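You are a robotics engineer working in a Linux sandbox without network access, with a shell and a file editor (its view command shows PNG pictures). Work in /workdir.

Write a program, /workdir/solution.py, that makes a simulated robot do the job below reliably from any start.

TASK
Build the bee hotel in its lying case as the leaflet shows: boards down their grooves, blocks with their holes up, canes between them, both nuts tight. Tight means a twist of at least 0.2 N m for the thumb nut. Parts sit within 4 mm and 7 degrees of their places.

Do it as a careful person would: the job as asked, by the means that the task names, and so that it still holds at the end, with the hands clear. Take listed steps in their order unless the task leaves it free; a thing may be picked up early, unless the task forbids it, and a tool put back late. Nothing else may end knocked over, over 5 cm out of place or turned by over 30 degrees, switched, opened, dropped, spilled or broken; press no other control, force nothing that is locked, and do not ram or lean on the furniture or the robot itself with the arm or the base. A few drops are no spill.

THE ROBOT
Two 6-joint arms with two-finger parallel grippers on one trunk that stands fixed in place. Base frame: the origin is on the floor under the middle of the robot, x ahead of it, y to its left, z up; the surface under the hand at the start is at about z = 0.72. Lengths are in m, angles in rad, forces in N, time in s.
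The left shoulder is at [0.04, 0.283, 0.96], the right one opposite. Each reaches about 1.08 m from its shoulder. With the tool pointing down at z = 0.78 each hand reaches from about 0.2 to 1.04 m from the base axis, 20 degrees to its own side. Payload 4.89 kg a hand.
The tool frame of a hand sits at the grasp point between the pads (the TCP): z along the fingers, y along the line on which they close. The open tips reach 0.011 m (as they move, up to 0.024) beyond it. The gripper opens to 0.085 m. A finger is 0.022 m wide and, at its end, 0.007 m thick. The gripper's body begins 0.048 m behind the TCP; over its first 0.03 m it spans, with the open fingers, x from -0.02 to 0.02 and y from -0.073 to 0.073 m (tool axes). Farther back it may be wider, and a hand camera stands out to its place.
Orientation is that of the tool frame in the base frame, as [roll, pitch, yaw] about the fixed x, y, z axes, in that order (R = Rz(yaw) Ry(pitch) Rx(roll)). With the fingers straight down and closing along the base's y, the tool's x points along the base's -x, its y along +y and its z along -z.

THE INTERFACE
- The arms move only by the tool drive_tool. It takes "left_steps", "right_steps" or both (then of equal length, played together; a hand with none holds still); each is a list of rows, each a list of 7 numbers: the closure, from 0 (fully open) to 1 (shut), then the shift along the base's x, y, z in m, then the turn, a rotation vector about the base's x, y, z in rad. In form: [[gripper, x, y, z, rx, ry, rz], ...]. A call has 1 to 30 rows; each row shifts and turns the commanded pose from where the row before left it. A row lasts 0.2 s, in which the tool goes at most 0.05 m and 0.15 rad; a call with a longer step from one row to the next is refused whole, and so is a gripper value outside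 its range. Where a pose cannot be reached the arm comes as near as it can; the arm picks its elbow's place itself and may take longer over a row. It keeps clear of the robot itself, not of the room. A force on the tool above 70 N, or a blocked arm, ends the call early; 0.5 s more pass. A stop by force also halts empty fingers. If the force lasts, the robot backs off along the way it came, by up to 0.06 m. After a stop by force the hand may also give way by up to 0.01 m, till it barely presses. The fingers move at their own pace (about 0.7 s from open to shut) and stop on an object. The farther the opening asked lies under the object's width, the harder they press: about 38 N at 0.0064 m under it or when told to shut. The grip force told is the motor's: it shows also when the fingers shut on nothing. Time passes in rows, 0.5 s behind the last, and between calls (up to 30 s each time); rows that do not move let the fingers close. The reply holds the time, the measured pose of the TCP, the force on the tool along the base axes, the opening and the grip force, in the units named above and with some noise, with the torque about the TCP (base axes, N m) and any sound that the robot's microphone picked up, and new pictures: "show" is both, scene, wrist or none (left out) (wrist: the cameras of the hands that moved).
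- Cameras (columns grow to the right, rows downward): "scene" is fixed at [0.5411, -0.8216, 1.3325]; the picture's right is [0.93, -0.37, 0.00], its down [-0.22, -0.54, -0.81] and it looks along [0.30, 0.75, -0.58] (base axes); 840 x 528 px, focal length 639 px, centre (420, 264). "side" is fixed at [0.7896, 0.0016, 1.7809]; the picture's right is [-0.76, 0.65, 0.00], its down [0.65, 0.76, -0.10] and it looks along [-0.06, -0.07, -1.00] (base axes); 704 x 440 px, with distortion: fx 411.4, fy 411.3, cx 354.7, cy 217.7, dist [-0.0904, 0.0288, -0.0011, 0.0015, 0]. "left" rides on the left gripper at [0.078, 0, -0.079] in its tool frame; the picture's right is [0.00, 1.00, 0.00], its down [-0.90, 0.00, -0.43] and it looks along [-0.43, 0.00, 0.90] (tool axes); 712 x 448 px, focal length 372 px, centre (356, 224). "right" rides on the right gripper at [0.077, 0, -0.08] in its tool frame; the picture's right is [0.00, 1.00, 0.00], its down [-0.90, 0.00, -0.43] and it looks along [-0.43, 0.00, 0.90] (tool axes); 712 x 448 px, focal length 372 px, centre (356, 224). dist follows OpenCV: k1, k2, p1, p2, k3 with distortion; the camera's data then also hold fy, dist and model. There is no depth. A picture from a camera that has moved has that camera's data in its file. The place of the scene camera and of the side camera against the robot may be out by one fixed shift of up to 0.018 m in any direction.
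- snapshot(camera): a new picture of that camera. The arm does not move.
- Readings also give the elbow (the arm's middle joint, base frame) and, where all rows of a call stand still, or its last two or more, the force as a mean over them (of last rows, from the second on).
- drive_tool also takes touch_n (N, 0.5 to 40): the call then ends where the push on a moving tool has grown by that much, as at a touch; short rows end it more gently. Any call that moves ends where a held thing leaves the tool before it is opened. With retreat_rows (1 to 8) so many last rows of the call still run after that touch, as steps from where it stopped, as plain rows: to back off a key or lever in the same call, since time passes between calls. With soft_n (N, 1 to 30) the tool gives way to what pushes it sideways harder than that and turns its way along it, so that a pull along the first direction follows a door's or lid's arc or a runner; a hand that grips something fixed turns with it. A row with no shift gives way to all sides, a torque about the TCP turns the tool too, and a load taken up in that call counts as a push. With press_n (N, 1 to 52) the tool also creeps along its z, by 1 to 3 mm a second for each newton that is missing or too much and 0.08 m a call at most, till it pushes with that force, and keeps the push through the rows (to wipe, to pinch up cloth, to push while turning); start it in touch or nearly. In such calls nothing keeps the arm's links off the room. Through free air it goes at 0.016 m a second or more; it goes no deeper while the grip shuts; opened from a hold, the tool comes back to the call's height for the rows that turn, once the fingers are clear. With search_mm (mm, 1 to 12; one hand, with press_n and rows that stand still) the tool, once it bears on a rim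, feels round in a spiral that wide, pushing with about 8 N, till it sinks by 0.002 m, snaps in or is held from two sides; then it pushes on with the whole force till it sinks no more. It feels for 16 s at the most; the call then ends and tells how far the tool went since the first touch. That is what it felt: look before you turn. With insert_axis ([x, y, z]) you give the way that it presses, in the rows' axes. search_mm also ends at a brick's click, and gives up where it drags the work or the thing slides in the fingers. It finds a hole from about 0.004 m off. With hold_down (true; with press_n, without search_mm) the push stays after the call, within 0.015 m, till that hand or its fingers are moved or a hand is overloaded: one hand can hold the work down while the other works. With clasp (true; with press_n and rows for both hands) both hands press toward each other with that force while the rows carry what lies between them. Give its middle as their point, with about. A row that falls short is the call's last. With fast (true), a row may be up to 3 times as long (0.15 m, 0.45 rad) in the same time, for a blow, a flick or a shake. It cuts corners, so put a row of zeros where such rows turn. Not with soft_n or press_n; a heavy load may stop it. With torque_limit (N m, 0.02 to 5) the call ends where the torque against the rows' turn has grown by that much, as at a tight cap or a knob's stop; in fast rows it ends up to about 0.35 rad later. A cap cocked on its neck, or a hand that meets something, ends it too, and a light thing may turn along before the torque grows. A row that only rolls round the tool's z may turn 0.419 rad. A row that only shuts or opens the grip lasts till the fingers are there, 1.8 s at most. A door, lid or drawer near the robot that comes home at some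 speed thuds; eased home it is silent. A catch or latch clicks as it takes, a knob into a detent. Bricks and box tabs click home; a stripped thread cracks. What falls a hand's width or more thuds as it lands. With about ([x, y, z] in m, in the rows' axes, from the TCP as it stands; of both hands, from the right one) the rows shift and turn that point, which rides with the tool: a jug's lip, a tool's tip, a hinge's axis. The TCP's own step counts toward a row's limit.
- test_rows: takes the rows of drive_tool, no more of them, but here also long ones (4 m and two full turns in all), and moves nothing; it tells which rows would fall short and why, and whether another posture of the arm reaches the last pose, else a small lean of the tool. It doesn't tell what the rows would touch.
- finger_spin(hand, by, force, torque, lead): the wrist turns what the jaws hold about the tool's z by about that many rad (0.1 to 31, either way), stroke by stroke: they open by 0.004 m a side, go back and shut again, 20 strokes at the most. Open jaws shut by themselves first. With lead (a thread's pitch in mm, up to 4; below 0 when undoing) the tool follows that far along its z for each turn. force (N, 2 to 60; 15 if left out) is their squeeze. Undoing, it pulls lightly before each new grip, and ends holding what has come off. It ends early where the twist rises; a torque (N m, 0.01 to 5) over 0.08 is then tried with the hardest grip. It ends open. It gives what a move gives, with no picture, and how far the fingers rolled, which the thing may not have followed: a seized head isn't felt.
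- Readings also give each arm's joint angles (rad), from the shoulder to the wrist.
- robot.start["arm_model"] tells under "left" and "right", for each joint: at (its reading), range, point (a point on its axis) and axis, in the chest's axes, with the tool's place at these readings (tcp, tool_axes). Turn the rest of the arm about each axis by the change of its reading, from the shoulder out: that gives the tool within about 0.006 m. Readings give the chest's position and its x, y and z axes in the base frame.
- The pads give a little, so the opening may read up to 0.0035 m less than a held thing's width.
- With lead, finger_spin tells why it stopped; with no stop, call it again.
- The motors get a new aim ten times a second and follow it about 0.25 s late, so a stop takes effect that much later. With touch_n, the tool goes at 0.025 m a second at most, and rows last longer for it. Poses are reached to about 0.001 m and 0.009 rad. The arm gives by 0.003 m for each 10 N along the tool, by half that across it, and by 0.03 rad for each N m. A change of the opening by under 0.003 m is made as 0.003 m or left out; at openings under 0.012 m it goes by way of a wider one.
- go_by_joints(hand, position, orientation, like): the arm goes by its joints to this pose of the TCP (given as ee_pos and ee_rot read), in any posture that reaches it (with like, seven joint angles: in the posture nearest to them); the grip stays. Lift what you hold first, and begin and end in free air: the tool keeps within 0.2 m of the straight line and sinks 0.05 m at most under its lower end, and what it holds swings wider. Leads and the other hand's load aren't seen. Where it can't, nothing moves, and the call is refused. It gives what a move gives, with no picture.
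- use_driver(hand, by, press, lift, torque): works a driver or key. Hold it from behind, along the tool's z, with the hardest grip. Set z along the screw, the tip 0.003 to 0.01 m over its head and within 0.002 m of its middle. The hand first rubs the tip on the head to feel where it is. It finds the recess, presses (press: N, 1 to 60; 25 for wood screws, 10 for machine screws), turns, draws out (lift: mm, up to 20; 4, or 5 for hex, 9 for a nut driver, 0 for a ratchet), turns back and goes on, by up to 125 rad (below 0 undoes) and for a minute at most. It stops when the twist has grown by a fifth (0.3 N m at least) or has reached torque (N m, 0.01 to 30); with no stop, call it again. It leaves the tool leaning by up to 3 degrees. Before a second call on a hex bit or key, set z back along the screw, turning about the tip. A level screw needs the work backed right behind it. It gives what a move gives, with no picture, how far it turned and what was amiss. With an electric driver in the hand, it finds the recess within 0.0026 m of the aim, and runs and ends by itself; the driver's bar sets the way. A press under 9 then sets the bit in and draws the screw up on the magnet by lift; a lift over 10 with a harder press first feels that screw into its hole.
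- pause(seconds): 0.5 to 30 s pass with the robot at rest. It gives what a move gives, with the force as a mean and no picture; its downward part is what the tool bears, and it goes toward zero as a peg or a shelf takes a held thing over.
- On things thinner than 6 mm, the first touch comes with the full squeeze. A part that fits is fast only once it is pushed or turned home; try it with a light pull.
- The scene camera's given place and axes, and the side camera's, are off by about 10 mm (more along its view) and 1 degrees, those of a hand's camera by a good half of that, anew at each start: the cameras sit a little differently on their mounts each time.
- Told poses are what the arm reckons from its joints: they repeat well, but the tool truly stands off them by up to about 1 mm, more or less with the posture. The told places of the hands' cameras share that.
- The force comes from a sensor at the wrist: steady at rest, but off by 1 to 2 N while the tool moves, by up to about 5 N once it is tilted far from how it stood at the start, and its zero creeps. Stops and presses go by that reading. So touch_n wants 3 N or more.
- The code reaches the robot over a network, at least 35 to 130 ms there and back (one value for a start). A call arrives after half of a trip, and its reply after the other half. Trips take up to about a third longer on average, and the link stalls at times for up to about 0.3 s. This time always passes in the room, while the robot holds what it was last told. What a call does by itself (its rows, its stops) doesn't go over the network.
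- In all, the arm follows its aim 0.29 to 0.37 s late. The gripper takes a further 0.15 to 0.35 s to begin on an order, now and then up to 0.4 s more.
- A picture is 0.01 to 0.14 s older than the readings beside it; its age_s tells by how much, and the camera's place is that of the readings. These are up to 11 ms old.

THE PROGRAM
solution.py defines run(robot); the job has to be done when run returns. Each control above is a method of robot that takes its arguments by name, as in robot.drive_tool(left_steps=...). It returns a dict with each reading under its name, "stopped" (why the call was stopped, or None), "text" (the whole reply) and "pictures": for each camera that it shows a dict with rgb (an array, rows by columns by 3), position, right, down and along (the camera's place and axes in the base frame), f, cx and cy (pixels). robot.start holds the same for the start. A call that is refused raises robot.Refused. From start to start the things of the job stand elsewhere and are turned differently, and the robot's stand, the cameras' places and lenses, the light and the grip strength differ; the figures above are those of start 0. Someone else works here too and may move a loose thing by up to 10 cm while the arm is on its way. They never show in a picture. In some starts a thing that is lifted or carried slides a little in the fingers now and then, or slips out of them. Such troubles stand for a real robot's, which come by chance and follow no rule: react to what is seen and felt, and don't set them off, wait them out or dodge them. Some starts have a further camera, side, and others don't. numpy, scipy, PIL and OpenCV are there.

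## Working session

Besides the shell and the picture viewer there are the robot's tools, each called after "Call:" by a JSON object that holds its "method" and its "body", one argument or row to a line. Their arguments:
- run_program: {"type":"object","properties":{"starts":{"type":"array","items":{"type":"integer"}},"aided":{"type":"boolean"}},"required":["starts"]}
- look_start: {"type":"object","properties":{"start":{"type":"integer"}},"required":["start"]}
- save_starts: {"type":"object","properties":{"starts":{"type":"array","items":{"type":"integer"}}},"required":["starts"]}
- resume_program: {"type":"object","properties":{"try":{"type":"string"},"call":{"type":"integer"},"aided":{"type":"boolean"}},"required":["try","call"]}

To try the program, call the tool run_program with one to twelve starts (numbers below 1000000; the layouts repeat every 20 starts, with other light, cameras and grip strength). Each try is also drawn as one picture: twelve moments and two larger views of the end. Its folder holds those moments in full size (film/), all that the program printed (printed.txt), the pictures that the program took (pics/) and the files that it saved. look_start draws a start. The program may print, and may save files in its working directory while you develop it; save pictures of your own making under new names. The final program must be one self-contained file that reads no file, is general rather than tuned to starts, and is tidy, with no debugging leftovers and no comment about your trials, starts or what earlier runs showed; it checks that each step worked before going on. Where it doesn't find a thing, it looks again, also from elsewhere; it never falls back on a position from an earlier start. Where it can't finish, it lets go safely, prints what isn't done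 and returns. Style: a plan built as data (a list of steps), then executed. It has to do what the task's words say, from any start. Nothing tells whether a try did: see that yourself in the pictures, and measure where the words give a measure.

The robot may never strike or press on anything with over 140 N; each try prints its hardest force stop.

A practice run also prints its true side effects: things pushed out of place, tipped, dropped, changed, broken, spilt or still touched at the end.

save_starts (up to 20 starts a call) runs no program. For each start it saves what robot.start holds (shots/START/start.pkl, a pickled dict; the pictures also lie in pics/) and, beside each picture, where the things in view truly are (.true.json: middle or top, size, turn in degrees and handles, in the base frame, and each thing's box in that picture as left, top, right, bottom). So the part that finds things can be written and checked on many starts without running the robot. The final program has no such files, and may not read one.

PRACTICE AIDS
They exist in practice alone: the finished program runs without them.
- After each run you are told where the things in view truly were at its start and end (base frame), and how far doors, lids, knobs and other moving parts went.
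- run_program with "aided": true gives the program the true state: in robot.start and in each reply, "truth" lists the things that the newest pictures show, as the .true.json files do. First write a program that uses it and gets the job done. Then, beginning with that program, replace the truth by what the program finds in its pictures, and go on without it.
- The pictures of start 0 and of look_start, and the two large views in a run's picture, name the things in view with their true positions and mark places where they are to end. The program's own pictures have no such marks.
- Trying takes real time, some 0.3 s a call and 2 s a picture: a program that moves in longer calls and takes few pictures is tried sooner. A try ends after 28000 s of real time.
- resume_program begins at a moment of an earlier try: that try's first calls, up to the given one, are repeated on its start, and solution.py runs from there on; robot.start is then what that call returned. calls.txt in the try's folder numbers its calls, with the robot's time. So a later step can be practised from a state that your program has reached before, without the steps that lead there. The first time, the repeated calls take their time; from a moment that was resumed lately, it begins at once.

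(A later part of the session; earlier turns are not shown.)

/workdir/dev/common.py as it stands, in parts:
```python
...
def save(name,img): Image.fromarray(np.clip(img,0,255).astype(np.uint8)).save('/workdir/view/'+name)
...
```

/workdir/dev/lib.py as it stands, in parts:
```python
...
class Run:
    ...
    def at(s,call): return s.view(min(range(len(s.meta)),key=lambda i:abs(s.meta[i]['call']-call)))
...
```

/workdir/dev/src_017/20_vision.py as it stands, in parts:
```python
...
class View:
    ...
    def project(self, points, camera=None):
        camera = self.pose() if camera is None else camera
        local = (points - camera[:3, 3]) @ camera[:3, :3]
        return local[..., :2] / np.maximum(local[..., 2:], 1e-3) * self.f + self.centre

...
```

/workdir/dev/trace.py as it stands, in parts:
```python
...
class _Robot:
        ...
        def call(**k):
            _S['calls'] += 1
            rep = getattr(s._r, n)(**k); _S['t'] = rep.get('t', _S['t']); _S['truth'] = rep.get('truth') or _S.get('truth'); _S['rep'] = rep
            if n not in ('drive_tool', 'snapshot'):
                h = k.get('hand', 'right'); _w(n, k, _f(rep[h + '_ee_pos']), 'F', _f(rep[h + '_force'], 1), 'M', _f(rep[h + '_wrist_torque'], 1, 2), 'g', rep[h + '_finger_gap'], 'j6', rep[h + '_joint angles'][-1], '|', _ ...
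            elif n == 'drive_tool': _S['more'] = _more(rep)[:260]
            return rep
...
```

Call:
{"method": "run_program", "body": {
  "starts": [224,225,226,227,228,229,230,231,232,233,234,235]
}}

```text
start 224: the program ran to its end; ended at 1090 s after 449 calls; force stops 0; side effects: none; picture: runs/018_start224/film.png
truly, at the start (base frame, m): hotel case middle [0.722, -0.184, 0.754], turned -86.0 degrees; grooved shelf middle [0.925, 0.081, 0.75], turned -74.0 degrees; divider middle [0.862, 0.125, 0.75], turned -74.0 degrees; divider middle [0.896, 0.01, 0.75], turned -74.0 degrees; timber block middle [0.928, -0.235, 0.752], turned -48.0 degrees; timber block middle [0.794, -0.49, 0.752], turned -90.0 degrees; clay block middle [0.923, -0.337, 0.752], turned -102.0 degrees; clay block middle [0.899, -0.481, 0.752], turned 116.0 degrees; bamboo cane middle [0.689, -0.002, 0.753], turned -106.0 degrees; bamboo cane middle [0.767, -0.003, 0.753], turned 48.0 degrees; bamboo cane middle [0.695, 0.095, 0.753], turned -115.0 degrees; bamboo cane middle [0.759, 0.092, 0.753], turned -142.0 degrees; bamboo cane middle [0.606, 0.087, 0.753], turned -126.0 degrees; bamboo cane middle [0.646, 0.154, 0.753], turned -72.0 degrees; yellow gable middle [0.653, -0.572, 0.733], turned -159.0 degrees; thumb nut middle [0.768, 0.238, 0.732], turned 81.0 degrees
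truly, at the end (base frame, m): hotel case middle [0.723, -0.186, 0.754], turned -87.0 degrees; grooved shelf middle [0.719, -0.186, 0.753], turned -87.0 degrees; divider middle [0.671, -0.159, 0.753], turned 3.0 degrees; divider middle [0.674, -0.218, 0.753], turned -177.0 degrees; timber block middle [0.65, -0.13, 0.76], turned -87.0 degrees; timber block middle [0.696, -0.246, 0.76], turned -87.0 degrees; clay block middle [0.689, -0.128, 0.76], turned -87.0 degrees; clay block middle [0.657, -0.248, 0.76], turned 93.0 degrees; bamboo cane middle [0.672, -0.176, 0.761], turned -119.0 degrees; bamboo cane middle [0.673, -0.201, 0.761], turned 19.0 degrees; bamboo cane middle [0.698, -0.174, 0.761], turned -163.0 degrees; bamboo cane middle [0.647, -0.202, 0.761], turned 166.0 degrees; bamboo cane middle [0.7, -0.2, 0.761], turned -176.0 degrees; bamboo cane middle [0.646, -0.177, 0.761], turned -134.0 degrees; yellow gable middle [0.765, -0.183, 0.783], turned -87.0 degrees; thumb nut middle [0.746, -0.226, 0.79], turned -117.0 degrees
right nut: the case is not to be seen
The bee hotel is built.
troubles [432] built 16

start 225: the program ran to its end; ended at 1030 s after 425 calls; force stops 0; side effects: none; picture: runs/018_start225/film.png
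truly, at the start (base frame, m): hotel case middle [0.759, -0.067, 0.754], turned -80.0 degrees; grooved shelf middle [0.896, 0.205, 0.75], turned -86.0 degrees; divider middle [0.844, 0.261, 0.75], turned -86.0 degrees; divider middle [0.853, 0.141, 0.75], turned -86.0 degrees; timber block middle [0.778, -0.252, 0.752], turned -60.0 degrees; timber block middle [0.792, -0.347, 0.752], turned -72.0 degrees; clay block middle [0.902, -0.246, 0.752], turned -109.0 degrees; clay block middle [0.884, -0.337, 0.752], turned -122.0 degrees; bamboo cane middle [0.585, 0.029, 0.753], turned -103.0 degrees; bamboo cane middle [0.686, 0.131, 0.753], turned -92.0 degrees; bamboo cane middle [0.587, 0.144, 0.753], turned -81.0 degrees; bamboo cane middle [0.785, 0.166, 0.753], turned -107.0 degrees; bamboo cane middle [0.691, 0.213, 0.753], turned 9.0 degrees; bamboo cane middle [0.763, 0.279, 0.753], turned -79.0 degrees; yellow gable middle [0.639, -0.318, 0.733], turned -8.0 degrees; thumb nut middle [0.696, 0.336, 0.732], turned -102.0 degrees
truly, at the end (base frame, m): hotel case middle [0.758, -0.067, 0.754], turned -81.0 degrees; grooved shelf middle [0.754, -0.067, 0.753], turned -81.0 degrees; divider middle [0.703, -0.046, 0.753], turned 9.0 degrees; divider middle [0.713, -0.104, 0.753], turned 9.0 degrees; timber block middle [0.679, -0.02, 0.76], turned -81.0 degrees; timber block middle [0.738, -0.13, 0.76], turned -80.0 degrees; clay block middle [0.719, -0.013, 0.76], turned -81.0 degrees; clay block middle [0.699, -0.136, 0.76], turned -81.0 degrees; bamboo cane middle [0.712, -0.087, 0.761], turned -124.0 degrees; bamboo cane middle [0.708, -0.062, 0.761], turned -111.0 degrees; bamboo cane middle [0.737, -0.084, 0.761], turned -144.0 degrees; bamboo cane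 middle [0.685, -0.092, 0.761], turned -158.0 degrees; bamboo cane middle [0.733, -0.058, 0.761], turned -38.0 degrees; bamboo cane middle [0.681, -0.066, 0.761], turned -138.0 degrees; yellow gable middle [0.8, -0.06, 0.783], turned -81.0 degrees; thumb nut middle [0.771, -0.022, 0.79], turned -156.0 degrees
lower clay block: the clay block is not where it was
The bee hotel is built.
troubles [185] built 16

start 226: the program ran to its end; ended at 154 s after 72 calls; force stops 0; side effects: none; picture: runs/018_start226/film.png
truly, at the start (base frame, m): hotel case middle [0.805, -0.048, 0.754], turned -96.0 degrees; grooved shelf middle [0.888, 0.223, 0.75], turned -95.0 degrees; divider middle [0.846, 0.287, 0.75], turned -95.0 degrees; divider middle [0.835, 0.168, 0.75], turned -95.0 degrees; timber block middle [0.766, -0.253, 0.752], turned -60.0 degrees; timber block middle [0.822, -0.366, 0.752], turned -94.0 degrees; clay block middle [0.917, -0.219, 0.752], turned -87.0 degrees; clay block middle [0.891, -0.329, 0.752], turned -107.0 degrees; bamboo cane middle [0.609, 0.013, 0.753], turned -54.0 degrees; bamboo cane middle [0.668, 0.126, 0.753], turned -76.0 degrees; bamboo cane middle [0.777, 0.138, 0.753], turned 136.0 degrees; bamboo cane middle [0.648, 0.223, 0.753], turned 153.0 degrees; bamboo cane middle [0.598, 0.251, 0.753], turned -102.0 degrees; bamboo cane middle [0.701, 0.238, 0.753], turned -85.0 degrees; yellow gable middle [0.632, -0.276, 0.733], turned 46.0 degrees; thumb nut middle [0.762, 0.315, 0.732], turned -9.0 degrees
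truly, at the end (base frame, m): hotel case middle [0.805, -0.048, 0.754], turned -96.0 degrees; grooved shelf middle [0.801, -0.049, 0.753], turned -96.0 degrees; divider middle [0.846, 0.287, 0.75], turned -95.0 degrees; divider middle [0.835, 0.168, 0.75], turned -95.0 degrees; timber block middle [0.766, -0.253, 0.752], turned -60.0 degrees; timber block middle [0.822, -0.366, 0.752], turned -94.0 degrees; clay block middle [0.917, -0.219, 0.752], turned -87.0 degrees; clay block middle [0.891, -0.329, 0.752], turned -107.0 degrees; bamboo cane middle [0.609, 0.013, 0.753], turned -54.0 degrees; bamboo cane middle [0.668, 0.126, 0.753], turned -76.0 degrees; bamboo cane middle [0.777, 0.138, 0.753], turned 136.0 degrees; bamboo cane middle [0.648, 0.223, 0.753], turned 153.0 degrees; bamboo cane middle [0.598, 0.251, 0.753], turned -102.0 degrees; bamboo cane middle [0.701, 0.238, 0.753], turned -85.0 degrees; yellow gable middle [0.632, -0.276, 0.733], turned 46.0 degrees; thumb nut middle [0.762, 0.315, 0.732], turned -9.0 degrees
shelf: the shelf is out of reach
shelf: the shelf is out of reach
shelf: the shelf is out of reach
shelf: the shelf is out of reach
shelf: the shelf is out of reach
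Not done: shelf, left divider, right divider, lower timber block, upper timber block, upper clay block, lower clay block, first cane, second cane, third cane, fourth cane, fifth cane, sixth cane, gable, left nut, right nut
troubles [66, 67, 68, 69, 70] built 1

start 227: the program ran to its end; ended at 1139 s after 473 calls; force stops 0; side effects: none; picture: runs/018_start227/film.png
truly, at the start (base frame, m): hotel case middle [0.809, -0.126, 0.754], turned -84.0 degrees; grooved shelf middle [0.948, 0.179, 0.75], turned -91.0 degrees; divider middle [0.901, 0.24, 0.75], turned -91.0 degrees; divider middle [0.898, 0.12, 0.75], turned -91.0 degrees; timber block middle [0.753, -0.325, 0.752], turned -94.0 degrees; timber block middle [0.866, -0.371, 0.752], turned -101.0 degrees; clay block middle [0.952, -0.303, 0.752], turned -110.0 degrees; clay block middle [0.959, -0.432, 0.752], turned -73.0 degrees; bamboo cane middle [0.653, 0.012, 0.753], turned -91.0 degrees; bamboo cane middle [0.843, 0.072, 0.753], turned -68.0 degrees; bamboo cane middle [0.725, 0.159, 0.753], turned -98.0 degrees; bamboo cane middle [0.761, 0.083, 0.753], turned -87.0 degrees; bamboo cane middle [0.672, 0.08, 0.753], turned -110.0 degrees; bamboo cane middle [0.744, 0.222, 0.753], turned 75.0 degrees; yellow gable middle [0.589, -0.318, 0.733], turned -179.0 degrees; thumb nut middle [0.735, 0.273, 0.732], turned 130.0 degrees
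truly, at the end (base frame, m): hotel case middle [0.807, -0.125, 0.754], turned -83.0 degrees; grooved shelf middle [0.804, -0.126, 0.753], turned -83.0 degrees; divider middle [0.755, -0.101, 0.753], turned 7.0 degrees; divider middle [0.762, -0.16, 0.753], turned -173.0 degrees; timber block middle [0.732, -0.074, 0.76], turned -83.0 degrees; timber block middle [0.785, -0.188, 0.76], turned -84.0 degrees; clay block middle [0.771, -0.07, 0.76], turned -83.0 degrees; clay block middle [0.745, -0.193, 0.76], turned -83.0 degrees; bamboo cane middle [0.761, -0.143, 0.761], turned -120.0 degrees; bamboo cane middle [0.76, -0.117, 0.761], turned -50.0 degrees; bamboo cane middle [0.784, -0.115, 0.761], turned 175.0 degrees; bamboo cane middle [0.733, -0.146, 0.761], turned -133.0 degrees; bamboo cane middle [0.786, -0.14, 0.761], turned -56.0 degrees; bamboo cane middle [0.731, -0.121, 0.761], turned 18.0 degrees; yellow gable middle [0.851, -0.121, 0.783], turned -84.0 degrees; thumb nut middle [0.833, -0.165, 0.79], turned 121.0 degrees
The bee hotel is built.
troubles None built 16

start 228: the program ran to its end; ended at 1095 s after 463 calls; force stops 0; side effects: none; picture: runs/018_start228/film.png
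truly, at the start (base frame, m): hotel case middle [0.769, -0.076, 0.754], turned -83.0 degrees; grooved shelf middle [0.863, 0.187, 0.75], turned -89.0 degrees; divider middle [0.814, 0.247, 0.75], turned -89.0 degrees; divider middle [0.816, 0.127, 0.75], turned -89.0 degrees; timber block middle [0.824, -0.249, 0.752], turned -90.0 degrees; timber block middle [0.856, -0.344, 0.752], turned 165.0 degrees; clay block middle [0.958, -0.235, 0.752], turned -89.0 degrees; clay block middle [0.951, -0.323, 0.752], turned -66.0 degrees; bamboo cane middle [0.609, 0.078, 0.753], turned -28.0 degrees; bamboo cane middle [0.679, 0.105, 0.753], turned 20.0 degrees; bamboo cane middle [0.749, 0.141, 0.753], turned -120.0 degrees; bamboo cane middle [0.676, 0.16, 0.753], turned 15.0 degrees; bamboo cane middle [0.611, 0.237, 0.753], turned -125.0 degrees; bamboo cane middle [0.761, 0.219, 0.753], turned -55.0 degrees; yellow gable middle [0.722, -0.317, 0.733], turned -100.0 degrees; thumb nut middle [0.688, 0.297, 0.732], turned -136.0 degrees
truly, at the end (base frame, m): hotel case middle [0.766, -0.075, 0.754], turned -86.0 degrees; grooved shelf middle [0.762, -0.076, 0.753], turned -86.0 degrees; divider middle [0.715, -0.049, 0.753], turned 4.0 degrees; divider middle [0.719, -0.109, 0.753], turned 4.0 degrees; timber block middle [0.693, -0.021, 0.76], turned -86.0 degrees; timber block middle [0.741, -0.137, 0.76], turned 95.0 degrees; clay block middle [0.702, -0.14, 0.76], turned -86.0 degrees; clay block middle [0.732, -0.018, 0.76], turned -84.0 degrees; bamboo cane middle [0.717, -0.092, 0.761], turned -35.0 degrees; bamboo cane middle [0.717, -0.066, 0.761], turned -8.0 degrees; bamboo cane middle [0.744, -0.09, 0.761], turned -177.0 degrees; bamboo cane middle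 [0.692, -0.094, 0.761], turned -22.0 degrees; bamboo cane middle [0.689, -0.069, 0.761], turned 175.0 degrees; bamboo cane middle [0.743, -0.063, 0.761], turned -110.0 degrees; yellow gable middle [0.809, -0.072, 0.783], turned -86.0 degrees; thumb nut middle [0.784, -0.032, 0.79], turned 168.0 degrees
upper clay block: the clay block is not where it was
The bee hotel is built.
troubles [164] built 16

start 229: the program ran to its end; ended at 1128 s after 550 calls; force stops 0; side effects: none; picture: runs/018_start229/film.png
truly, at the start (base frame, m): hotel case middle [0.754, -0.165, 0.754], turned -100.0 degrees; grooved shelf middle [0.913, 0.1, 0.75], turned -101.0 degrees; divider middle [0.877, 0.168, 0.75], turned -101.0 degrees; divider middle [0.854, 0.05, 0.75], turned -101.0 degrees; timber block middle [0.766, -0.352, 0.752], turned -63.0 degrees; timber block middle [0.799, -0.46, 0.752], turned -95.0 degrees; clay block middle [0.914, -0.31, 0.752], turned -79.0 degrees; clay block middle [0.918, -0.428, 0.752], turned -107.0 degrees; bamboo cane middle [0.598, -0.011, 0.753], turned 135.0 degrees; bamboo cane middle [0.736, 0.012, 0.753], turned -83.0 degrees; bamboo cane middle [0.656, 0.059, 0.753], turned -87.0 degrees; bamboo cane middle [0.707, 0.058, 0.753], turned -111.0 degrees; bamboo cane middle [0.657, 0.016, 0.753], turned -91.0 degrees; bamboo cane middle [0.762, 0.074, 0.753], turned 87.0 degrees; yellow gable middle [0.69, -0.49, 0.733], turned -107.0 degrees; thumb nut middle [0.695, 0.248, 0.732], turned -59.0 degrees
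truly, at the end (base frame, m): hotel case middle [0.754, -0.164, 0.754], turned -99.0 degrees; grooved shelf middle [0.75, -0.163, 0.753], turned -99.0 degrees; divider middle [0.71, -0.126, 0.753], turned 171.0 degrees; divider middle [0.7, -0.186, 0.753], turned -9.0 degrees; timber block middle [0.696, -0.094, 0.76], turned -99.0 degrees; timber block middle [0.715, -0.218, 0.76], turned -99.0 degrees; clay block middle [0.735, -0.1, 0.76], turned -100.0 degrees; clay block middle [0.676, -0.211, 0.76], turned -100.0 degrees; bamboo cane middle [0.703, -0.168, 0.761], turned 104.0 degrees; bamboo cane middle [0.709, -0.144, 0.761], turned -109.0 degrees; bamboo cane middle [0.677, -0.164, 0.761], turned -116.0 degrees; bamboo cane middle [0.733, -0.147, 0.761], turned -165.0 degrees; bamboo cane middle [0.729, -0.173, 0.761], turned -58.0 degrees; bamboo cane middle [0.682, -0.139, 0.761], turned 115.0 degrees; yellow gable middle [0.797, -0.171, 0.783], turned -99.0 degrees; thumb nut middle [0.666, -0.005, 0.732], turned 0.0 degrees
right nut: the nut is not between the fingers
right nut: the nut is not where it was
right nut: the nut is not where it was
right nut: the nut is not where it was
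right nut: the nut is not where it was
Not done: right nut
troubles [410, 447, 483, 517, 549] built 15

start 230: the program ran to its end; ended at 1051 s after 450 calls; force stops 0; side effects: none; picture: runs/018_start230/film.png
truly, at the start (base frame, m): hotel case middle [0.718, -0.067, 0.754], turned -87.0 degrees; grooved shelf middle [0.897, 0.203, 0.75], turned -91.0 degrees; divider middle [0.85, 0.264, 0.75], turned -91.0 degrees; divider middle [0.848, 0.144, 0.75], turned -91.0 degrees; timber block middle [0.815, -0.256, 0.752], turned -73.0 degrees; timber block middle [0.817, -0.334, 0.752], turned -84.0 degrees; clay block middle [0.888, -0.255, 0.752], turned -91.0 degrees; clay block middle [0.875, -0.366, 0.752], turned -94.0 degrees; bamboo cane middle [0.687, 0.093, 0.753], turned -4.0 degrees; bamboo cane middle [0.878, 0.042, 0.753], turned -81.0 degrees; bamboo cane middle [0.633, 0.167, 0.753], turned -114.0 degrees; bamboo cane middle [0.768, 0.124, 0.753], turned -90.0 degrees; bamboo cane middle [0.725, 0.236, 0.753], turned -99.0 degrees; bamboo cane middle [0.781, 0.254, 0.753], turned -59.0 degrees; yellow gable middle [0.653, -0.318, 0.733], turned 29.0 degrees; thumb nut middle [0.853, 0.38, 0.732], turned 51.0 degrees
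truly, at the end (base frame, m): hotel case middle [0.718, -0.067, 0.754], turned -88.0 degrees; grooved shelf middle [0.714, -0.067, 0.753], turned -88.0 degrees; divider middle [0.668, -0.039, 0.753], turned 3.0 degrees; divider middle [0.67, -0.099, 0.753], turned 2.0 degrees; timber block middle [0.647, -0.011, 0.76], turned -88.0 degrees; timber block middle [0.691, -0.128, 0.76], turned -87.0 degrees; clay block middle [0.685, -0.009, 0.76], turned -88.0 degrees; clay block middle [0.652, -0.129, 0.76], turned -88.0 degrees; bamboo cane middle [0.671, -0.056, 0.761], turned -32.0 degrees; bamboo cane middle [0.669, -0.081, 0.761], turned -95.0 degrees; bamboo cane middle [0.643, -0.083, 0.761], turned 178.0 degrees; bamboo cane middle [0.696, -0.08, 0.761], turned -156.0 degrees; bamboo cane middle [0.695, -0.054, 0.761], turned -161.0 degrees; bamboo cane middle [0.641, -0.058, 0.761], turned -135.0 degrees; yellow gable middle [0.761, -0.066, 0.783], turned -88.0 degrees; thumb nut middle [0.741, -0.108, 0.79], turned -71.0 degrees
gable: the gable is not between the fingers
The bee hotel is built.
troubles [349] built 16

start 231: the program ran to its end; ended at 1049 s after 426 calls; force stops 0; side effects: none; picture: runs/018_start231/film.png
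truly, at the start (base frame, m): hotel case middle [0.782, -0.06, 0.754], turned -102.0 degrees; grooved shelf middle [0.92, 0.203, 0.75], turned -89.0 degrees; divider middle [0.871, 0.262, 0.75], turned -89.0 degrees; divider middle [0.873, 0.142, 0.75], turned -89.0 degrees; timber block middle [0.782, -0.252, 0.752], turned -87.0 degrees; timber block middle [0.808, -0.323, 0.752], turned -78.0 degrees; clay block middle [0.909, -0.239, 0.752], turned -92.0 degrees; clay block middle [0.872, -0.313, 0.752], turned -98.0 degrees; bamboo cane middle [0.622, 0.035, 0.753], turned -92.0 degrees; bamboo cane middle [0.75, 0.12, 0.753], turned -107.0 degrees; bamboo cane middle [0.669, 0.158, 0.753], turned -82.0 degrees; bamboo cane middle [0.826, 0.149, 0.753], turned -64.0 degrees; bamboo cane middle [0.768, 0.2, 0.753], turned -108.0 degrees; bamboo cane middle [0.822, 0.207, 0.753], turned -109.0 degrees; yellow gable middle [0.575, -0.224, 0.733], turned -113.0 degrees; thumb nut middle [0.741, 0.324, 0.732], turned -60.0 degrees
truly, at the end (base frame, m): hotel case middle [0.781, -0.061, 0.754], turned -102.0 degrees; grooved shelf middle [0.777, -0.06, 0.753], turned -102.0 degrees; divider middle [0.738, -0.022, 0.753], turned -12.0 degrees; divider middle [0.726, -0.08, 0.753], turned -12.0 degrees; timber block middle [0.726, 0.012, 0.76], turned -102.0 degrees; timber block middle [0.739, -0.113, 0.76], turned -102.0 degrees; clay block middle [0.764, 0.003, 0.76], turned -102.0 degrees; clay block middle [0.701, -0.105, 0.76], turned -102.0 degrees; bamboo cane middle [0.73, -0.063, 0.761], turned -99.0 degrees; bamboo cane middle [0.735, -0.039, 0.761], turned -112.0 degrees; bamboo cane middle [0.704, -0.057, 0.761], turned -54.0 degrees; bamboo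 cane middle [0.755, -0.069, 0.761], turned -139.0 degrees; bamboo cane middle [0.761, -0.044, 0.761], turned -172.0 degrees; bamboo cane middle [0.709, -0.033, 0.761], turned 175.0 degrees; yellow gable middle [0.823, -0.07, 0.783], turned -102.0 degrees; thumb nut middle [0.81, -0.024, 0.79], turned -128.0 degrees
right nut: the case is not to be seen
The bee hotel is built.
troubles [412] built 16

start 232: the program ran to its end; ended at 1235 s after 660 calls; force stops 0; side effects: none; picture: runs/018_start232/film.png
truly, at the start (base frame, m): hotel case middle [0.689, -0.131, 0.754], turned -91.0 degrees; grooved shelf middle [0.836, 0.156, 0.75], turned -99.0 degrees; divider middle [0.798, 0.223, 0.75], turned -99.0 degrees; divider middle [0.779, 0.105, 0.75], turned -99.0 degrees; timber block middle [0.761, -0.31, 0.752], turned -56.0 degrees; timber block middle [0.759, -0.42, 0.752], turned 44.0 degrees; clay block middle [0.86, -0.312, 0.752], turned -90.0 degrees; clay block middle [0.844, -0.385, 0.752], turned -110.0 degrees; bamboo cane middle [0.658, 0.028, 0.753], turned -91.0 degrees; bamboo cane middle [0.629, 0.084, 0.753], turned -77.0 degrees; bamboo cane middle [0.588, 0.133, 0.753], turned -138.0 degrees; bamboo cane middle [0.682, 0.136, 0.753], turned -95.0 degrees; bamboo cane middle [0.584, 0.23, 0.753], turned -87.0 degrees; bamboo cane middle [0.699, 0.207, 0.753], turned -123.0 degrees; yellow gable middle [0.542, -0.377, 0.733], turned -92.0 degrees; thumb nut middle [0.657, 0.354, 0.732], turned -147.0 degrees
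truly, at the end (base frame, m): hotel case middle [0.689, -0.129, 0.754], turned -91.0 degrees; grooved shelf middle [0.685, -0.129, 0.753], turned -91.0 degrees; divider middle [0.639, -0.098, 0.753], turned 180.0 degrees; divider middle [0.639, -0.158, 0.753], turned 179.0 degrees; timber block middle [0.62, -0.068, 0.76], turned -90.0 degrees; timber block middle [0.659, -0.188, 0.76], turned 89.0 degrees; clay block middle [0.66, -0.069, 0.76], turned -91.0 degrees; clay block middle [0.62, -0.187, 0.76], turned -91.0 degrees; bamboo cane middle [0.639, -0.142, 0.761], turned -111.0 degrees; bamboo cane middle [0.64, -0.116, 0.761], turned -118.0 degrees; bamboo cane middle [0.666, -0.141, 0.761], turned 161.0 degrees; bamboo cane middle [0.614, -0.14, 0.761], turned -163.0 degrees; bamboo cane middle [0.613, -0.115, 0.761], turned -153.0 degrees; bamboo cane middle [0.667, -0.115, 0.761], turned -177.0 degrees; yellow gable middle [0.733, -0.13, 0.783], turned -91.0 degrees; thumb nut middle [0.695, 0.322, 0.732], turned -110.0 degrees
upper clay block: the clay block is not between the fingers
gable: the gable slipped from the fingers
right nut: the nut slipped from the fingers
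right nut: no nut is to be seen
right nut: the nut is not between the fingers
right nut: no nut is to be seen
right nut: no nut is to be seen
Not done: right nut
troubles [164, 366, 442, 495, 548, 607, 659] built 15

start 233: the program ran to its end; ended at 344 s after 192 calls; force stops 0; side effects: none; picture: runs/018_start233/film.png
truly, at the start (base frame, m): hotel case middle [0.849, -0.105, 0.754], turned -77.0 degrees; grooved shelf middle [0.948, 0.17, 0.75], turned -101.0 degrees; divider middle [0.912, 0.237, 0.75], turned -101.0 degrees; divider middle [0.89, 0.119, 0.75], turned -101.0 degrees; timber block middle [0.847, -0.283, 0.752], turned -90.0 degrees; timber block middle [0.792, -0.394, 0.752], turned -93.0 degrees; clay block middle [0.921, -0.307, 0.752], turned -91.0 degrees; clay block middle [0.98, -0.328, 0.752], turned -79.0 degrees; bamboo cane middle [0.675, 0.065, 0.753], turned -90.0 degrees; bamboo cane middle [0.745, 0.089, 0.753], turned 59.0 degrees; bamboo cane middle [0.643, 0.108, 0.753], turned -79.0 degrees; bamboo cane middle [0.799, 0.065, 0.753], turned 135.0 degrees; bamboo cane middle [0.804, 0.141, 0.753], turned 97.0 degrees; bamboo cane middle [0.761, 0.236, 0.753], turned 155.0 degrees; yellow gable middle [0.926, -0.512, 0.733], turned -157.0 degrees; thumb nut middle [0.781, 0.314, 0.732], turned -122.0 degrees
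truly, at the end (base frame, m): hotel case middle [0.849, -0.105, 0.754], turned -77.0 degrees; grooved shelf middle [0.845, -0.107, 0.753], turned -77.0 degrees; divider middle [0.793, -0.088, 0.753], turned 12.0 degrees; divider middle [0.806, -0.146, 0.753], turned 12.0 degrees; timber block middle [0.768, -0.063, 0.76], turned -77.0 degrees; timber block middle [0.833, -0.17, 0.76], turned -77.0 degrees; clay block middle [0.807, -0.055, 0.76], turned -77.0 degrees; clay block middle [0.98, -0.328, 0.752], turned -79.0 degrees; bamboo cane middle [0.675, 0.065, 0.753], turned -90.0 degrees; bamboo cane middle [0.745, 0.089, 0.753], turned 59.0 degrees; bamboo cane middle [0.643, 0.108, 0.753], turned -79.0 degrees; bamboo cane middle [0.799, 0.065, 0.753], turned 135.0 degrees; bamboo cane middle [0.804, 0.141, 0.753], turned 97.0 degrees; bamboo cane middle [0.761, 0.236, 0.753], turned 155.0 degrees; yellow gable middle [0.926, -0.512, 0.733], turned -157.0 degrees; thumb nut middle [0.781, 0.314, 0.732], turned -122.0 degrees
upper clay block: the upper clay block is out of reach
upper clay block: the upper clay block is out of reach
upper clay block: the upper clay block is out of reach
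upper clay block: the upper clay block is out of reach
upper clay block: the upper clay block is out of reach
Not done: upper clay block, lower clay block, first cane, second cane, third cane, fourth cane, fifth cane, sixth cane, gable, left nut, right nut
troubles [191, 191, 191, 191, 191] built 6

start 234: the program ran to its end; ended at 1203 s after 514 calls; force stops 0; side effects: none; picture: runs/018_start234/film.png
truly, at the start (base frame, m): hotel case middle [0.768, -0.175, 0.754], turned -179.0 degrees; grooved shelf middle [0.939, 0.109, 0.75], turned -88.0 degrees; divider middle [0.889, 0.167, 0.75], turned -88.0 degrees; divider middle [0.892, 0.047, 0.75], turned -88.0 degrees; timber block middle [0.841, -0.364, 0.752], turned -100.0 degrees; timber block middle [0.855, -0.469, 0.752], turned -87.0 degrees; clay block middle [0.925, -0.327, 0.752], turned -90.0 degrees; clay block middle [0.946, -0.4, 0.752], turned -90.0 degrees; bamboo cane middle [0.71, -0.028, 0.753], turned -58.0 degrees; bamboo cane middle [0.76, 0.045, 0.753], turned -95.0 degrees; bamboo cane middle [0.705, 0.11, 0.753], turned -120.0 degrees; bamboo cane middle [0.811, -0.017, 0.753], turned -95.0 degrees; bamboo cane middle [0.653, 0.073, 0.753], turned -80.0 degrees; bamboo cane middle [0.828, 0.141, 0.753], turned 68.0 degrees; yellow gable middle [0.651, -0.383, 0.733], turned 127.0 degrees; thumb nut middle [0.758, 0.26, 0.732], turned -91.0 degrees
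truly, at the end (base frame, m): hotel case middle [0.766, -0.174, 0.754], turned 179.0 degrees; grooved shelf middle [0.767, -0.17, 0.753], turned 179.0 degrees; divider middle [0.798, -0.125, 0.753], turned 89.0 degrees; divider middle [0.737, -0.124, 0.753], turned 89.0 degrees; timber block middle [0.828, -0.105, 0.76], turned -1.0 degrees; timber block middle [0.708, -0.143, 0.76], turned -1.0 degrees; clay block middle [0.708, -0.104, 0.76], turned 0.0 degrees; clay block middle [0.827, -0.145, 0.76], turned 179.0 degrees; bamboo cane middle [0.756, -0.124, 0.761], turned -66.0 degrees; bamboo cane middle [0.755, -0.151, 0.761], turned -109.0 degrees; bamboo cane middle [0.78, -0.15, 0.761], turned -131.0 degrees; bamboo cane middle [0.78, -0.122, 0.761], turned -23.0 degrees; bamboo cane middle [0.754, -0.097, 0.761], turned -98.0 degrees; bamboo cane middle [0.781, -0.097, 0.761], turned 53.0 degrees; yellow gable middle [0.765, -0.216, 0.783], turned 179.0 degrees; thumb nut middle [0.724, -0.194, 0.79], turned -104.0 degrees
upper clay block: the clay block is not where it was
right nut: the nut slipped from the fingers
The bee hotel is built.
troubles [177, 464] built 16

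start 235: the program ran to its end; ended at 1081 s after 440 calls; force stops 0; side effects: none; picture: runs/018_start235/film.png
truly, at the start (base frame, m): hotel case middle [0.724, -0.136, 0.754], turned 87.0 degrees; grooved shelf middle [0.881, 0.117, 0.75], turned -87.0 degrees; divider middle [0.83, 0.175, 0.75], turned -87.0 degrees; divider middle [0.835, 0.055, 0.75], turned -87.0 degrees; timber block middle [0.874, -0.224, 0.752], turned -88.0 degrees; timber block middle [0.755, -0.376, 0.752], turned -117.0 degrees; clay block middle [0.873, -0.308, 0.752], turned 9.0 degrees; clay block middle [0.953, -0.385, 0.752], turned -125.0 degrees; bamboo cane middle [0.712, 0.086, 0.753], turned -73.0 degrees; bamboo cane middle [0.765, 0.094, 0.753], turned -82.0 degrees; bamboo cane middle [0.655, 0.137, 0.753], turned -125.0 degrees; bamboo cane middle [0.724, 0.027, 0.753], turned -121.0 degrees; bamboo cane middle [0.698, 0.225, 0.753], turned -54.0 degrees; bamboo cane middle [0.753, 0.2, 0.753], turned -89.0 degrees; yellow gable middle [0.52, -0.297, 0.733], turned 63.0 degrees; thumb nut middle [0.83, 0.272, 0.732], turned -82.0 degrees
truly, at the end (base frame, m): hotel case middle [0.724, -0.136, 0.754], turned 87.0 degrees; grooved shelf middle [0.728, -0.136, 0.753], turned 87.0 degrees; divider middle [0.776, -0.108, 0.753], turned -3.0 degrees; divider middle [0.773, -0.168, 0.753], turned -3.0 degrees; timber block middle [0.79, -0.199, 0.76], turned -94.0 degrees; timber block middle [0.758, -0.078, 0.76], turned -93.0 degrees; clay block middle [0.751, -0.197, 0.76], turned 87.0 degrees; clay block middle [0.797, -0.08, 0.76], turned -93.0 degrees; bamboo cane middle [0.775, -0.151, 0.761], turned -103.0 degrees; bamboo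 cane middle [0.802, -0.128, 0.761], turned -35.0 degrees; bamboo cane middle [0.8, -0.153, 0.761], turned -96.0 degrees; bamboo cane middle [0.775, -0.126, 0.761], turned -140.0 degrees; bamboo cane middle [0.747, -0.15, 0.761], turned -114.0 degrees; bamboo cane middle [0.748, -0.124, 0.761], turned -157.0 degrees; yellow gable middle [0.682, -0.133, 0.783], turned 87.0 degrees; thumb nut middle [0.701, -0.176, 0.79], turned -140.0 degrees
The bee hotel is built.
troubles None built 16
```

```bash
cd /workdir; grep -c "leant on" runs/018_*/log.txt | tr '\n' ' '; echo; echo == 226; dev/lg 018 226 54 67 210; echo == 233; dev/lg 018 233 176 191 200 | head -40; echo; grep -h "height_of" runs/018_*/log.txt | awk '{for(i=1;i<=NF;i++) if($i ~ /^\[0\./ || $i ~ /^\[-?[01]\.[0-9]+,/){h=$(i-1); break}; if (h>3||h=="inf"||h<-3) print}' | cut -c1-170
```

```text
runs/018_start224/log.txt:0 runs/018_start225/log.txt:0 runs/018_start226/log.txt:0 runs/018_start227/log.txt:0 runs/018_start228/log.txt:0 runs/018_start229/log.txt:0 runs/018_start230/log.txt:0 runs/018_start231/log.txt:0 runs/018_start232/log.txt:0 runs/018_start233/log.txt:0 runs/018_start234/log.txt:0 runs/018_start235/log.txt:0 
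== 226
[54 127.9] l n11 (803.1 -29.1 857.6) e (0.9 -1.2 0.4) (0 1 1) F (0.6 0.2 -0.7) Mz 0.00 g12.1/17 part (1.1 86.0 86.4)(-1 -0 1) 
[55 127.9] see_case case q0.87 (714.8 -38.5 720.3)(-0 0 -1670) hand q0.68 (0.5 0.0 -1.3)(-0 -6 0) part (1.1 85.8 87.4)(-0 -6 1)
[56 129.6] l n3 (803.2 -27.7 841.3) e (1.9 -0.1 -0.4) (3 -2 2) F (0.5 0.1 -0.6) Mz 0.01 g12.1/18 part (-0.2 87.0 70.5)(2 3 2) 
[57 131.5] l n6 (803.1 -27.9 834.9) e (1.8 -0.3 -0.8) (3 -2 2) F (0.6 0.0 -0.4) Mz 0.00 g12.1/18 part (0.0 86.9 64.1)(2 3 2) 
[58 131.5] see_case case q0.88 (715.1 -38.8 720.1)(-0 0 -1670) hand q0.69 (0.6 0.0 -1.4)(-0 -8 0) part (-0.6 85.6 64.9)(2 1 0)
[59 134.2] l n8 to5 (802.3 -28.5 824.1) e (0.7 -0.7 -0.4) (1 -2 1) F (0.6 0.1 -0.6) Mz 0.00 g12.1/17 part (0.5 85.9 53.6)(2 1 1) 
[60 137.1] l n11 to10 (802.6 -28.6 781.8) e (1.0 -0.8 -0.7) (1 -2 1) F (0.6 0.1 -0.5) Mz 0.01 g12.1/18 part (0.6 86.2 11.3)(2 1 1) 
[61 138.9] l n5 to5 (802.8 -28.7 779.4) e (1.2 -0.9 3.9) (-3 -2 1) F (0.6 0.5 0.8) Mz 0.01 g12.1/17 part (0.9 86.4 9.0)(2 -3 1) @5 TOUCH
[62 140.2] l n1 (802.8 -28.7 779.3) e (0.0 0.0 -0.1) (0 0 0) F (0.7 0.1 0.3) Mz 0.01 g18.4/0 
[63 141.7] l n4 (802.8 -28.7 809.1) e (0.0 0.0 -0.3) (-0 -2 -0) F (0.4 0.1 -0.7) Mz 0.00 g18.4/0 
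[64 142.6] l n1 (802.2 -28.5 829.5) e (-0.6 0.2 -0.7) (0 -0 0) F (0.3 0.0 -0.2) Mz 0.00 g18.4/0 
[65 143.7] l n2 (802.4 -28.5 829.4) e (-0.4 0.2 -0.8) (0 -0 0) F (0.6 0.0 -0.1) Mz -0.01 g18.4/0 
[66 143.7] see_case case q0.85 (714.7 -38.8 720.2)(-0 0 -1670)
[66 143.7] height_of shelf 6.2 [0.71, 0.72, 0.74, 0.72, 0.66, 0.53, 0.38, 0.37, 0.32, 0.3] (0.0 -0.2 6.2)(0 -0 -0)
[66 143.7] TROUBLE press_home the shelf is out of reach
[67 145.4] l n1 (802.4 -28.5 829.5) e (1.3 -0.5 -0.4) (0 -0 0) F (0.5 0.1 -0.3) Mz 0.00 g24.5/0 
[67 145.4] TROUBLE build_in the shelf is out of reach
== 233
[176 318.0] r n4 (921.1 -307.1 822.3) e (-0.1 -0.3 -0.7) (7 -0 1) F (0.6 -0.3 -2.7) Mz -0.02 g49.7/34 part (212.7 115.3 29.2)(1 6 -250) 
[177 319.1] r n2 (921.2 -307.0 875.7) e (0.0 -0.2 -0.7) (7 2 1) F (0.9 -0.7 -2.6) Mz -0.01 g49.7/35 part (212.6 115.3 82.6)(-1 7 -250) 
[177 319.1] fetch ==== upper clay block: right lean 0
[178 321.9] r n10 (806.1 -55.1 881.8) e (0.5 -1.2 -0.8) (8 2 1) F (0.7 -1.2 -2.4) Mz 0.00 g49.7/35 part (-58.9 59.3 88.7)(0 8 1) 
[179 321.9] see_case case q0.80 (761.7 -125.0 719.9)(-0 0 -1347) hand q0.76 (-0.6 -0.1 0.6)(0 7 -0) part (-58.8 58.9 88.8)(-8 7 2)
[180 323.3] r n1 (804.8 -53.8 878.9) e (-0.8 0.1 0.6) (5 8 2) F (0.0 -1.3 -3.0) Mz -0.01 g49.7/35 part (-60.3 57.9 85.6)(-7 7 2) 
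[181 325.4] r n7 (805.0 -53.6 873.1) e (-0.6 0.3 0.8) (5 8 2) F (0.9 -1.1 -1.9) Mz 0.00 g49.7/34 part (-60.5 58.1 79.8)(-7 7 2) 
[182 325.4] see_case case q0.80 (761.6 -125.0 720.2)(-0 0 -1346) hand q0.77 (-0.5 -0.1 0.6)(0 7 -0) part (-60.3 58.1 79.7)(-8 7 1)
[183 328.2] r n9 to5 (805.8 -54.7 860.8) e (0.3 -0.9 -0.7) (0 -9 -0) F (0.8 -0.4 -1.8) Mz -0.01 g49.7/35 part (-58.5 59.9 67.3)(9 -2 -0) 
[184 330.9] r n10 to5 (805.8 -54.6 846.6) e (0.3 -0.8 -0.9) (-0 -7 -0) F (-0.1 0.3 -2.6) Mz -0.02 g49.7/35 part (-58.6 59.8 53.1)(7 -2 -0) 
[185 333.8] r n11 to10 (806.2 -54.4 805.5) e (0.8 -0.6 -0.0) (0 -9 -0) F (0.5 -0.4 -1.6) Mz -0.01 g49.7/35 part (-58.7 60.3 12.0)(9 -2 -0) 
[186 335.7] r n5 to5 (806.2 -54.4 801.6) e (0.8 -0.6 3.1) (-0 -7 -0) F (0.3 -1.0 -0.2) Mz 0.00 g49.7/35 part (-58.7 60.2 8.1)(7 -2 -0) @5 TOUCH
[187 337.0] r n1 (806.2 -54.4 801.7) e (0.0 0.0 0.1) (0 0 0) F (0.2 -0.9 -0.5) Mz 0.00 g54.9/0 
[188 338.5] r n4 (805.6 -54.6 831.7) e (-0.6 -0.2 0.1) (0 -0 0) F (0.4 -0.4 -0.7) Mz -0.04 g54.9/0 
[189 339.4] r n1 (805.5 -54.8 833.7) e (-0.7 -0.4 0.1) (0 -0 0) F (0.4 -0.6 -0.9) Mz -0.02 g54.9/0 
[190 340.5] r n2 (805.5 -54.7 833.7) e (-0.7 -0.3 0.1) (0 -0 0) F (0.6 -0.9 -1.1) Mz -0.01 g54.9/0 
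[191 340.5] see_case case q0.79 (761.7 -125.1 719.8)(-0 0 -1343)
[191 340.5] height_of upper clay block 3.0 [0.49, 0.53, 0.43, 0.11, 0.32, 0.24, 0.04, 0.13, 0.0, 0.0] (0.6 -0.2 3.0)(0 0 2)
[191 340.5] TROUBLE press_home the upper clay block is out of reach
[191 340.5] TROUBLE build_in the upper clay block is out of reach
[191 340.5] TROUBLE build_in the upper clay block is out of reach
[191 340.5] TROUBLE build_in the upper clay block is out of reach
[191 340.5] TROUBLE build_in the upper clay block is out of reach

[  66  143.7] height_of shelf 6.2 [0.71, 0.72, 0.74, 0.72, 0.66, 0.53, 0.38, 0.37, 0.32, 0.3] (0.0 -0.2 6.2)(0 -0 -0) cpu 0.2
[ 331  578.2] height_of fifth cane 4.2 [0.15, 0.46, 0.24, 0.15, 0.03, 0.03, 0.26, 0.06, 0.03, 0.0] (-0.3 0.7 4.2)(-0 -0 0) cpu 0.2
[ 363  630.3] height_of sixth cane 3.3 [0.26, 0.48, 0.21, 0.11, 0.04, 0.01, 0.08, 0.02, 0.02, 0.01] (-0.1 0.2 3.3)(-0 0 -0) cpu 0.1
[ 334  578.0] height_of fifth cane 3.2 [0.42, 0.63, 0.37, 0.06, 0.07, 0.01, 0.04, 0.02, 0.01, 0.0] (-0.3 0.2 3.2)(-0 0 0) cpu 0.1
[ 312  523.8] height_of fifth cane 4.4 [0.16, 0.36, 0.37, 0.03, 0.06, 0.0, 0.09, 0.01, 0.05, 0.02] (-0.2 0.3 4.4)(-0 0 -0) cpu 0.2
[ 349  618.4] height_of fifth cane 3.2 [0.49, 0.74, 0.54, 0.19, 0.13, 0.0, 0.13, 0.16, 0.04, 0.0] (-0.3 -0.2 3.2)(0 -0 -0) cpu 0.1
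```

```bash
cd /workdir; echo == 229; dev/lg 018 229 396 450 170 | grep -v "n[0-9]* (" | head -50; echo == 232; dev/lg 018 232 432 560 170 | grep -v " [lr] n[0-9]* (" | head -50
```

```text
== 229
[400 825.0] l n18 to5 (592.9 28.7 767.2) e (0.1 0.5 -0.8) (-1 5 -0) F (-0.1 0.7 -0.8) Mz 0.01 g26.0/18 part (-164.5 -105.1 11.2)(-5 1 1215) 
[401 828.4] l n16 to3 (593.1 28.6 755.6) e (0.3 0.4 5.6) (-3 6 -0) F (0.1 0.4 -0.5) Mz 0.03 g26.0/18 part (-164.4 -104.9 -0.4)(-7 0 1215) @14 TOUCH
[404 832.3] set_down done None
[407 838.7] track nut True q0.80 (591.1 29.8 720.0)(0 0 524)
[409 843.1] r n8 to5 (590.9 29.9 754.4) e (-0.2 0.1 0.0) (-3 -2 5) F (0.4 0.6 0.0) Mz 0.01 g42.0/0 
[410 843.1] take_stock nut 
[410 843.1] track nut False q0.80 (591.1 29.8 720.0)(0 0 524)
[410 843.1] TROUBLE grasp the nut is not between the fingers
[416 853.5] take_stock nut 
[419 860.1] take_stock nut 
[422 869.0] take_stock nut 
[433 888.5] take_stock nut 
[435 892.6] take_stock nut 
[444 908.4] take_stock nut (661 4 720)0.63
[444 908.4] search done None
[447 915.5] take_stock nut 
[447 915.5] track nut False q0.63 (660.5 3.7 720.0)(0 0 1043)
[447 915.5] TROUBLE grasp the nut is not where it was
[450 922.6] take_stock nut 
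== 232
[433 847.7] see_case case q0.92 (599.8 -127.9 720.0)(-0 0 -1580)
[433 847.7] height_of left nut 0.7 [0.88, 0.57, 0.47, 0.47, 0.36, 0.16, 0.09, 0.04, 0.08, 0.08] (-0.0 -0.0 0.7)(0 0 -0)
[435 851.6] track nut True q0.85 (656.1 353.8 720.0)(0 0 1128)
[437 856.0] l n8 to5 (653.6 347.2 755.6) e (0.2 -0.8 0.1) (3 2 2) F (-0.1 0.3 0.1) Mz 0.00 g42.3/0 
[438 856.0] track nut True q0.86 (656.2 353.9 720.0)(0 0 1128)
[440 858.5] track nut True q0.85 (656.4 354.1 720.0)(0 0 1128)
[442 862.4] TROUBLE fetch the nut slipped from the fingers
[456 883.3] take_stock nut 
[458 888.1] take_stock nut 
[460 890.3] take_stock nut 
[462 893.2] take_stock nut 
[471 909.3] take_stock nut 
[473 914.8] take_stock nut 
[476 922.0] take_stock nut 
[478 926.0] take_stock nut 
[486 938.2] take_stock nut 
[488 941.1] take_stock nut 
[493 950.1] take_stock nut 
[495 953.5] take_stock nut 
[495 953.5] TROUBLE search no nut is to be seen
[506 970.9] take_stock nut 
[508 975.8] take_stock nut 
[510 978.0] take_stock nut 
[512 979.5] take_stock nut 
[521 995.4] take_stock nut 
[523 1000.8] take_stock nut 
[526 1008.7] take_stock nut 
[534 1020.9] take_stock nut 
[536 1023.8] take_stock nut 
[538 1025.4] take_stock nut 
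[543 1033.7] take_stock nut (695 318 720)0.82
[543 1033.7] search done None
[545 1037.2] track nut True q0.57 (691.2 319.2 720.0)(0 0 864)
[547 1041.5] l n8 to5 (689.2 317.5 755.8) e (0.1 0.8 0.7) (2 0 2) F (-0.4 0.6 0.2) Mz 0.00 g42.3/0 
[548 1041.5] take_stock nut 
[548 1041.5] track nut False q0.57 (691.2 319.2 720.0)(0 0 864)
[548 1041.5] TROUBLE grasp the nut is not between the fingers
[553 1050.7] take_stock nut 
```

```bash
cd /workdir/dev; cat crop.py common.py | head -50; ls ../runs/018_start229 | head; tail -c 600 ../runs/018_start229/printed.txt
```

```text
# crop.py RUN:START:CALL ... -> view/a.png, centre crops
import sys; sys.path.insert(0,'/workdir/dev')
from lib import *
full='-f' in sys.argv; A=[a for a in sys.argv[1:] if a[0]!='-']; ims=[]
for a in A:
    r,s,c=a.split(':'); v=Run(f'{r}_start{s}').at(int(c)); im=v.rgb.copy() if full else v.rgb[130:430,196:516].copy()
    cv2.putText(im,f'{s}:{v.m["call"]}',(4,14),0,.5,(255,255,255),1); ims.append(im)
n=2 if full else 4
while len(ims)%n: ims.append(0*ims[0])
Image.fromarray(np.vstack([np.hstack(ims[i:i+n]) for i in range(0,len(ims),n)])).save('/workdir/view/a.png')
import pickle, json, glob, numpy as np, cv2
from PIL import Image
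def start(s): return pickle.load(open(f'/workdir/shots/{s}/start.pkl','rb'))
def truth(s):
    out=[]
    for f in glob.glob(f'/workdir/shots/{s}/pics/*.true.json'):
        for t in json.load(open(f))['things']:
            if not any(o['name']==t['name'] and np.allclose(o['centre'],t['centre'],atol=.002) for o in out): out.append(t)
    return sorted(out,key=lambda t:t['name'])
def save(name,img): Image.fromarray(np.clip(img,0,255).astype(np.uint8)).save('/workdir/view/'+name)
def grid(ims,cols):
    h=max(i.shape[0] for i in ims); w=max(i.shape[1] for i in ims)
    rows=(len(ims)+cols-1)//cols
    g=np.zeros((rows*h,cols*w,3),np.uint8)
    for k,i in enumerate(ims):
        if i.ndim==2: i=np.dstack([i]*3)
        g[k//cols*h:k//cols*h+i.shape[0],k%cols*w:k%cols*w+i.shape[1]]=i
    return g
from scipy.spatial.transform import Rotation as Rot
from scipy.optimize import least_squares
def camRP(pic,x=None):
    R=np.c_[pic['right'],pic['down'],pic['along']]; U,_,V=np.linalg.svd(R); R=U@V; p=np.array(pic['position'])
    if x is not None: p=p+R@x[:3]; R=R@Rot.from_rotvec(x[3:6]).as_matrix()
    return R,p
def proj(pic,X,x=None):
    R,p=camRP(pic,x); c=(np.asarray(X)-p)@R
    return c[...,:2]/c[...,2:]*pic['f']+[pic['cx']-.5,pic['cy']-.5]
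def ortho(pic,x,o,yaw,z,ext,res):
    xs=np.arange(ext[0],ext[1],res); ys=np.arange(ext[3],ext[2],-res); X,Y=np.meshgrid(xs,ys)
    c,s=np.cos(yaw),np.sin(yaw)
    uv=proj(pic,np.dstack([o[0]+c*X-s*Y,o[1]+s*X+c*Y,np.full_like(X,z)]),x).astype(np.float32)
    return cv2.remap(pic['rgb'],uv[...,0],uv[...,1],cv2.INTER_CUBIC)
def pics(path): return [list(l['rep']['pictures'].values())[0] for l in pickle.load(open(path,'rb'))]
def projd(pic,X):
    R,p=camRP(pic); c=(np.asarray(X)-p)@R; x,y=c[...,0]/c[...,2],c[...,1]/c[...,2]
    if 'dist' in pic:
        k1,k2,p1,p2,k3=pic['dist']; r=x*x+y*y; g=1+k1*r+k2*r*r+k3*r**3
        x,y=x*g+2*p1*x*y+p2*(r+2*x*x),y*g+p1*(r+2*y*y)+2*p2*x*y
    return np.stack([x*pic['f']+pic['cx'],y*pic.get('fy',pic['f'])+pic['cy']],-1)
calls.txt
film
film.png
log.txt
pics
printed.txt
solution.py
views.pkl
right nut: the nut is not between the fingers
right nut: the nut is not where it was
right nut: the nut is not where it was
right nut: the nut is not where it was
right nut: the nut is not where it was
Not done: right nut
troubles [410, 447, 483, 517, 549] built 15
```

```bash
cd /workdir/dev; cat > zoom.py <<'EOF'
# zoom.py RUN_startS x y z radius_px call... : crops round a world point
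from lib import *
import sys
def zoom(v,p,r=70,k=3):
    u=v.project(np.array(p)).astype(int); im=cv2.copyMakeBorder(v.rgb,400,400,400,400,cv2.BORDER_CONSTANT); u=np.clip(u,-200,[900,640])+400
    return cv2.resize(im[u[1]-r:u[1]+r,u[0]-r:u[0]+r],None,fx=k,fy=k,interpolation=cv2.INTER_CUBIC)
if __name__=='__main__':
    rows=[]
    for spec in ' '.join(sys.argv[1:]).split(' / '):
        a=spec.split(); R=Run(a[0]); p=[float(x) for x in a[1:4]]
        rows.append(np.hstack([zoom(R.at(int(c)),p,int(a[4]),130/int(a[4])) for c in a[5:]]))
    w=max(r.shape[1] for r in rows); Image.fromarray(np.vstack([np.pad(r,((0,0),(0,w-r.shape[1]),(0,0))) for r in rows])).save('/workdir/view/a.png')
EOF
python zoom.py 018_start229 .666 -.005 .73 65 416 419 422 447 / 018_start232 .695 .322 .73 65 447 451 545 548
```

```text
(no output)
```

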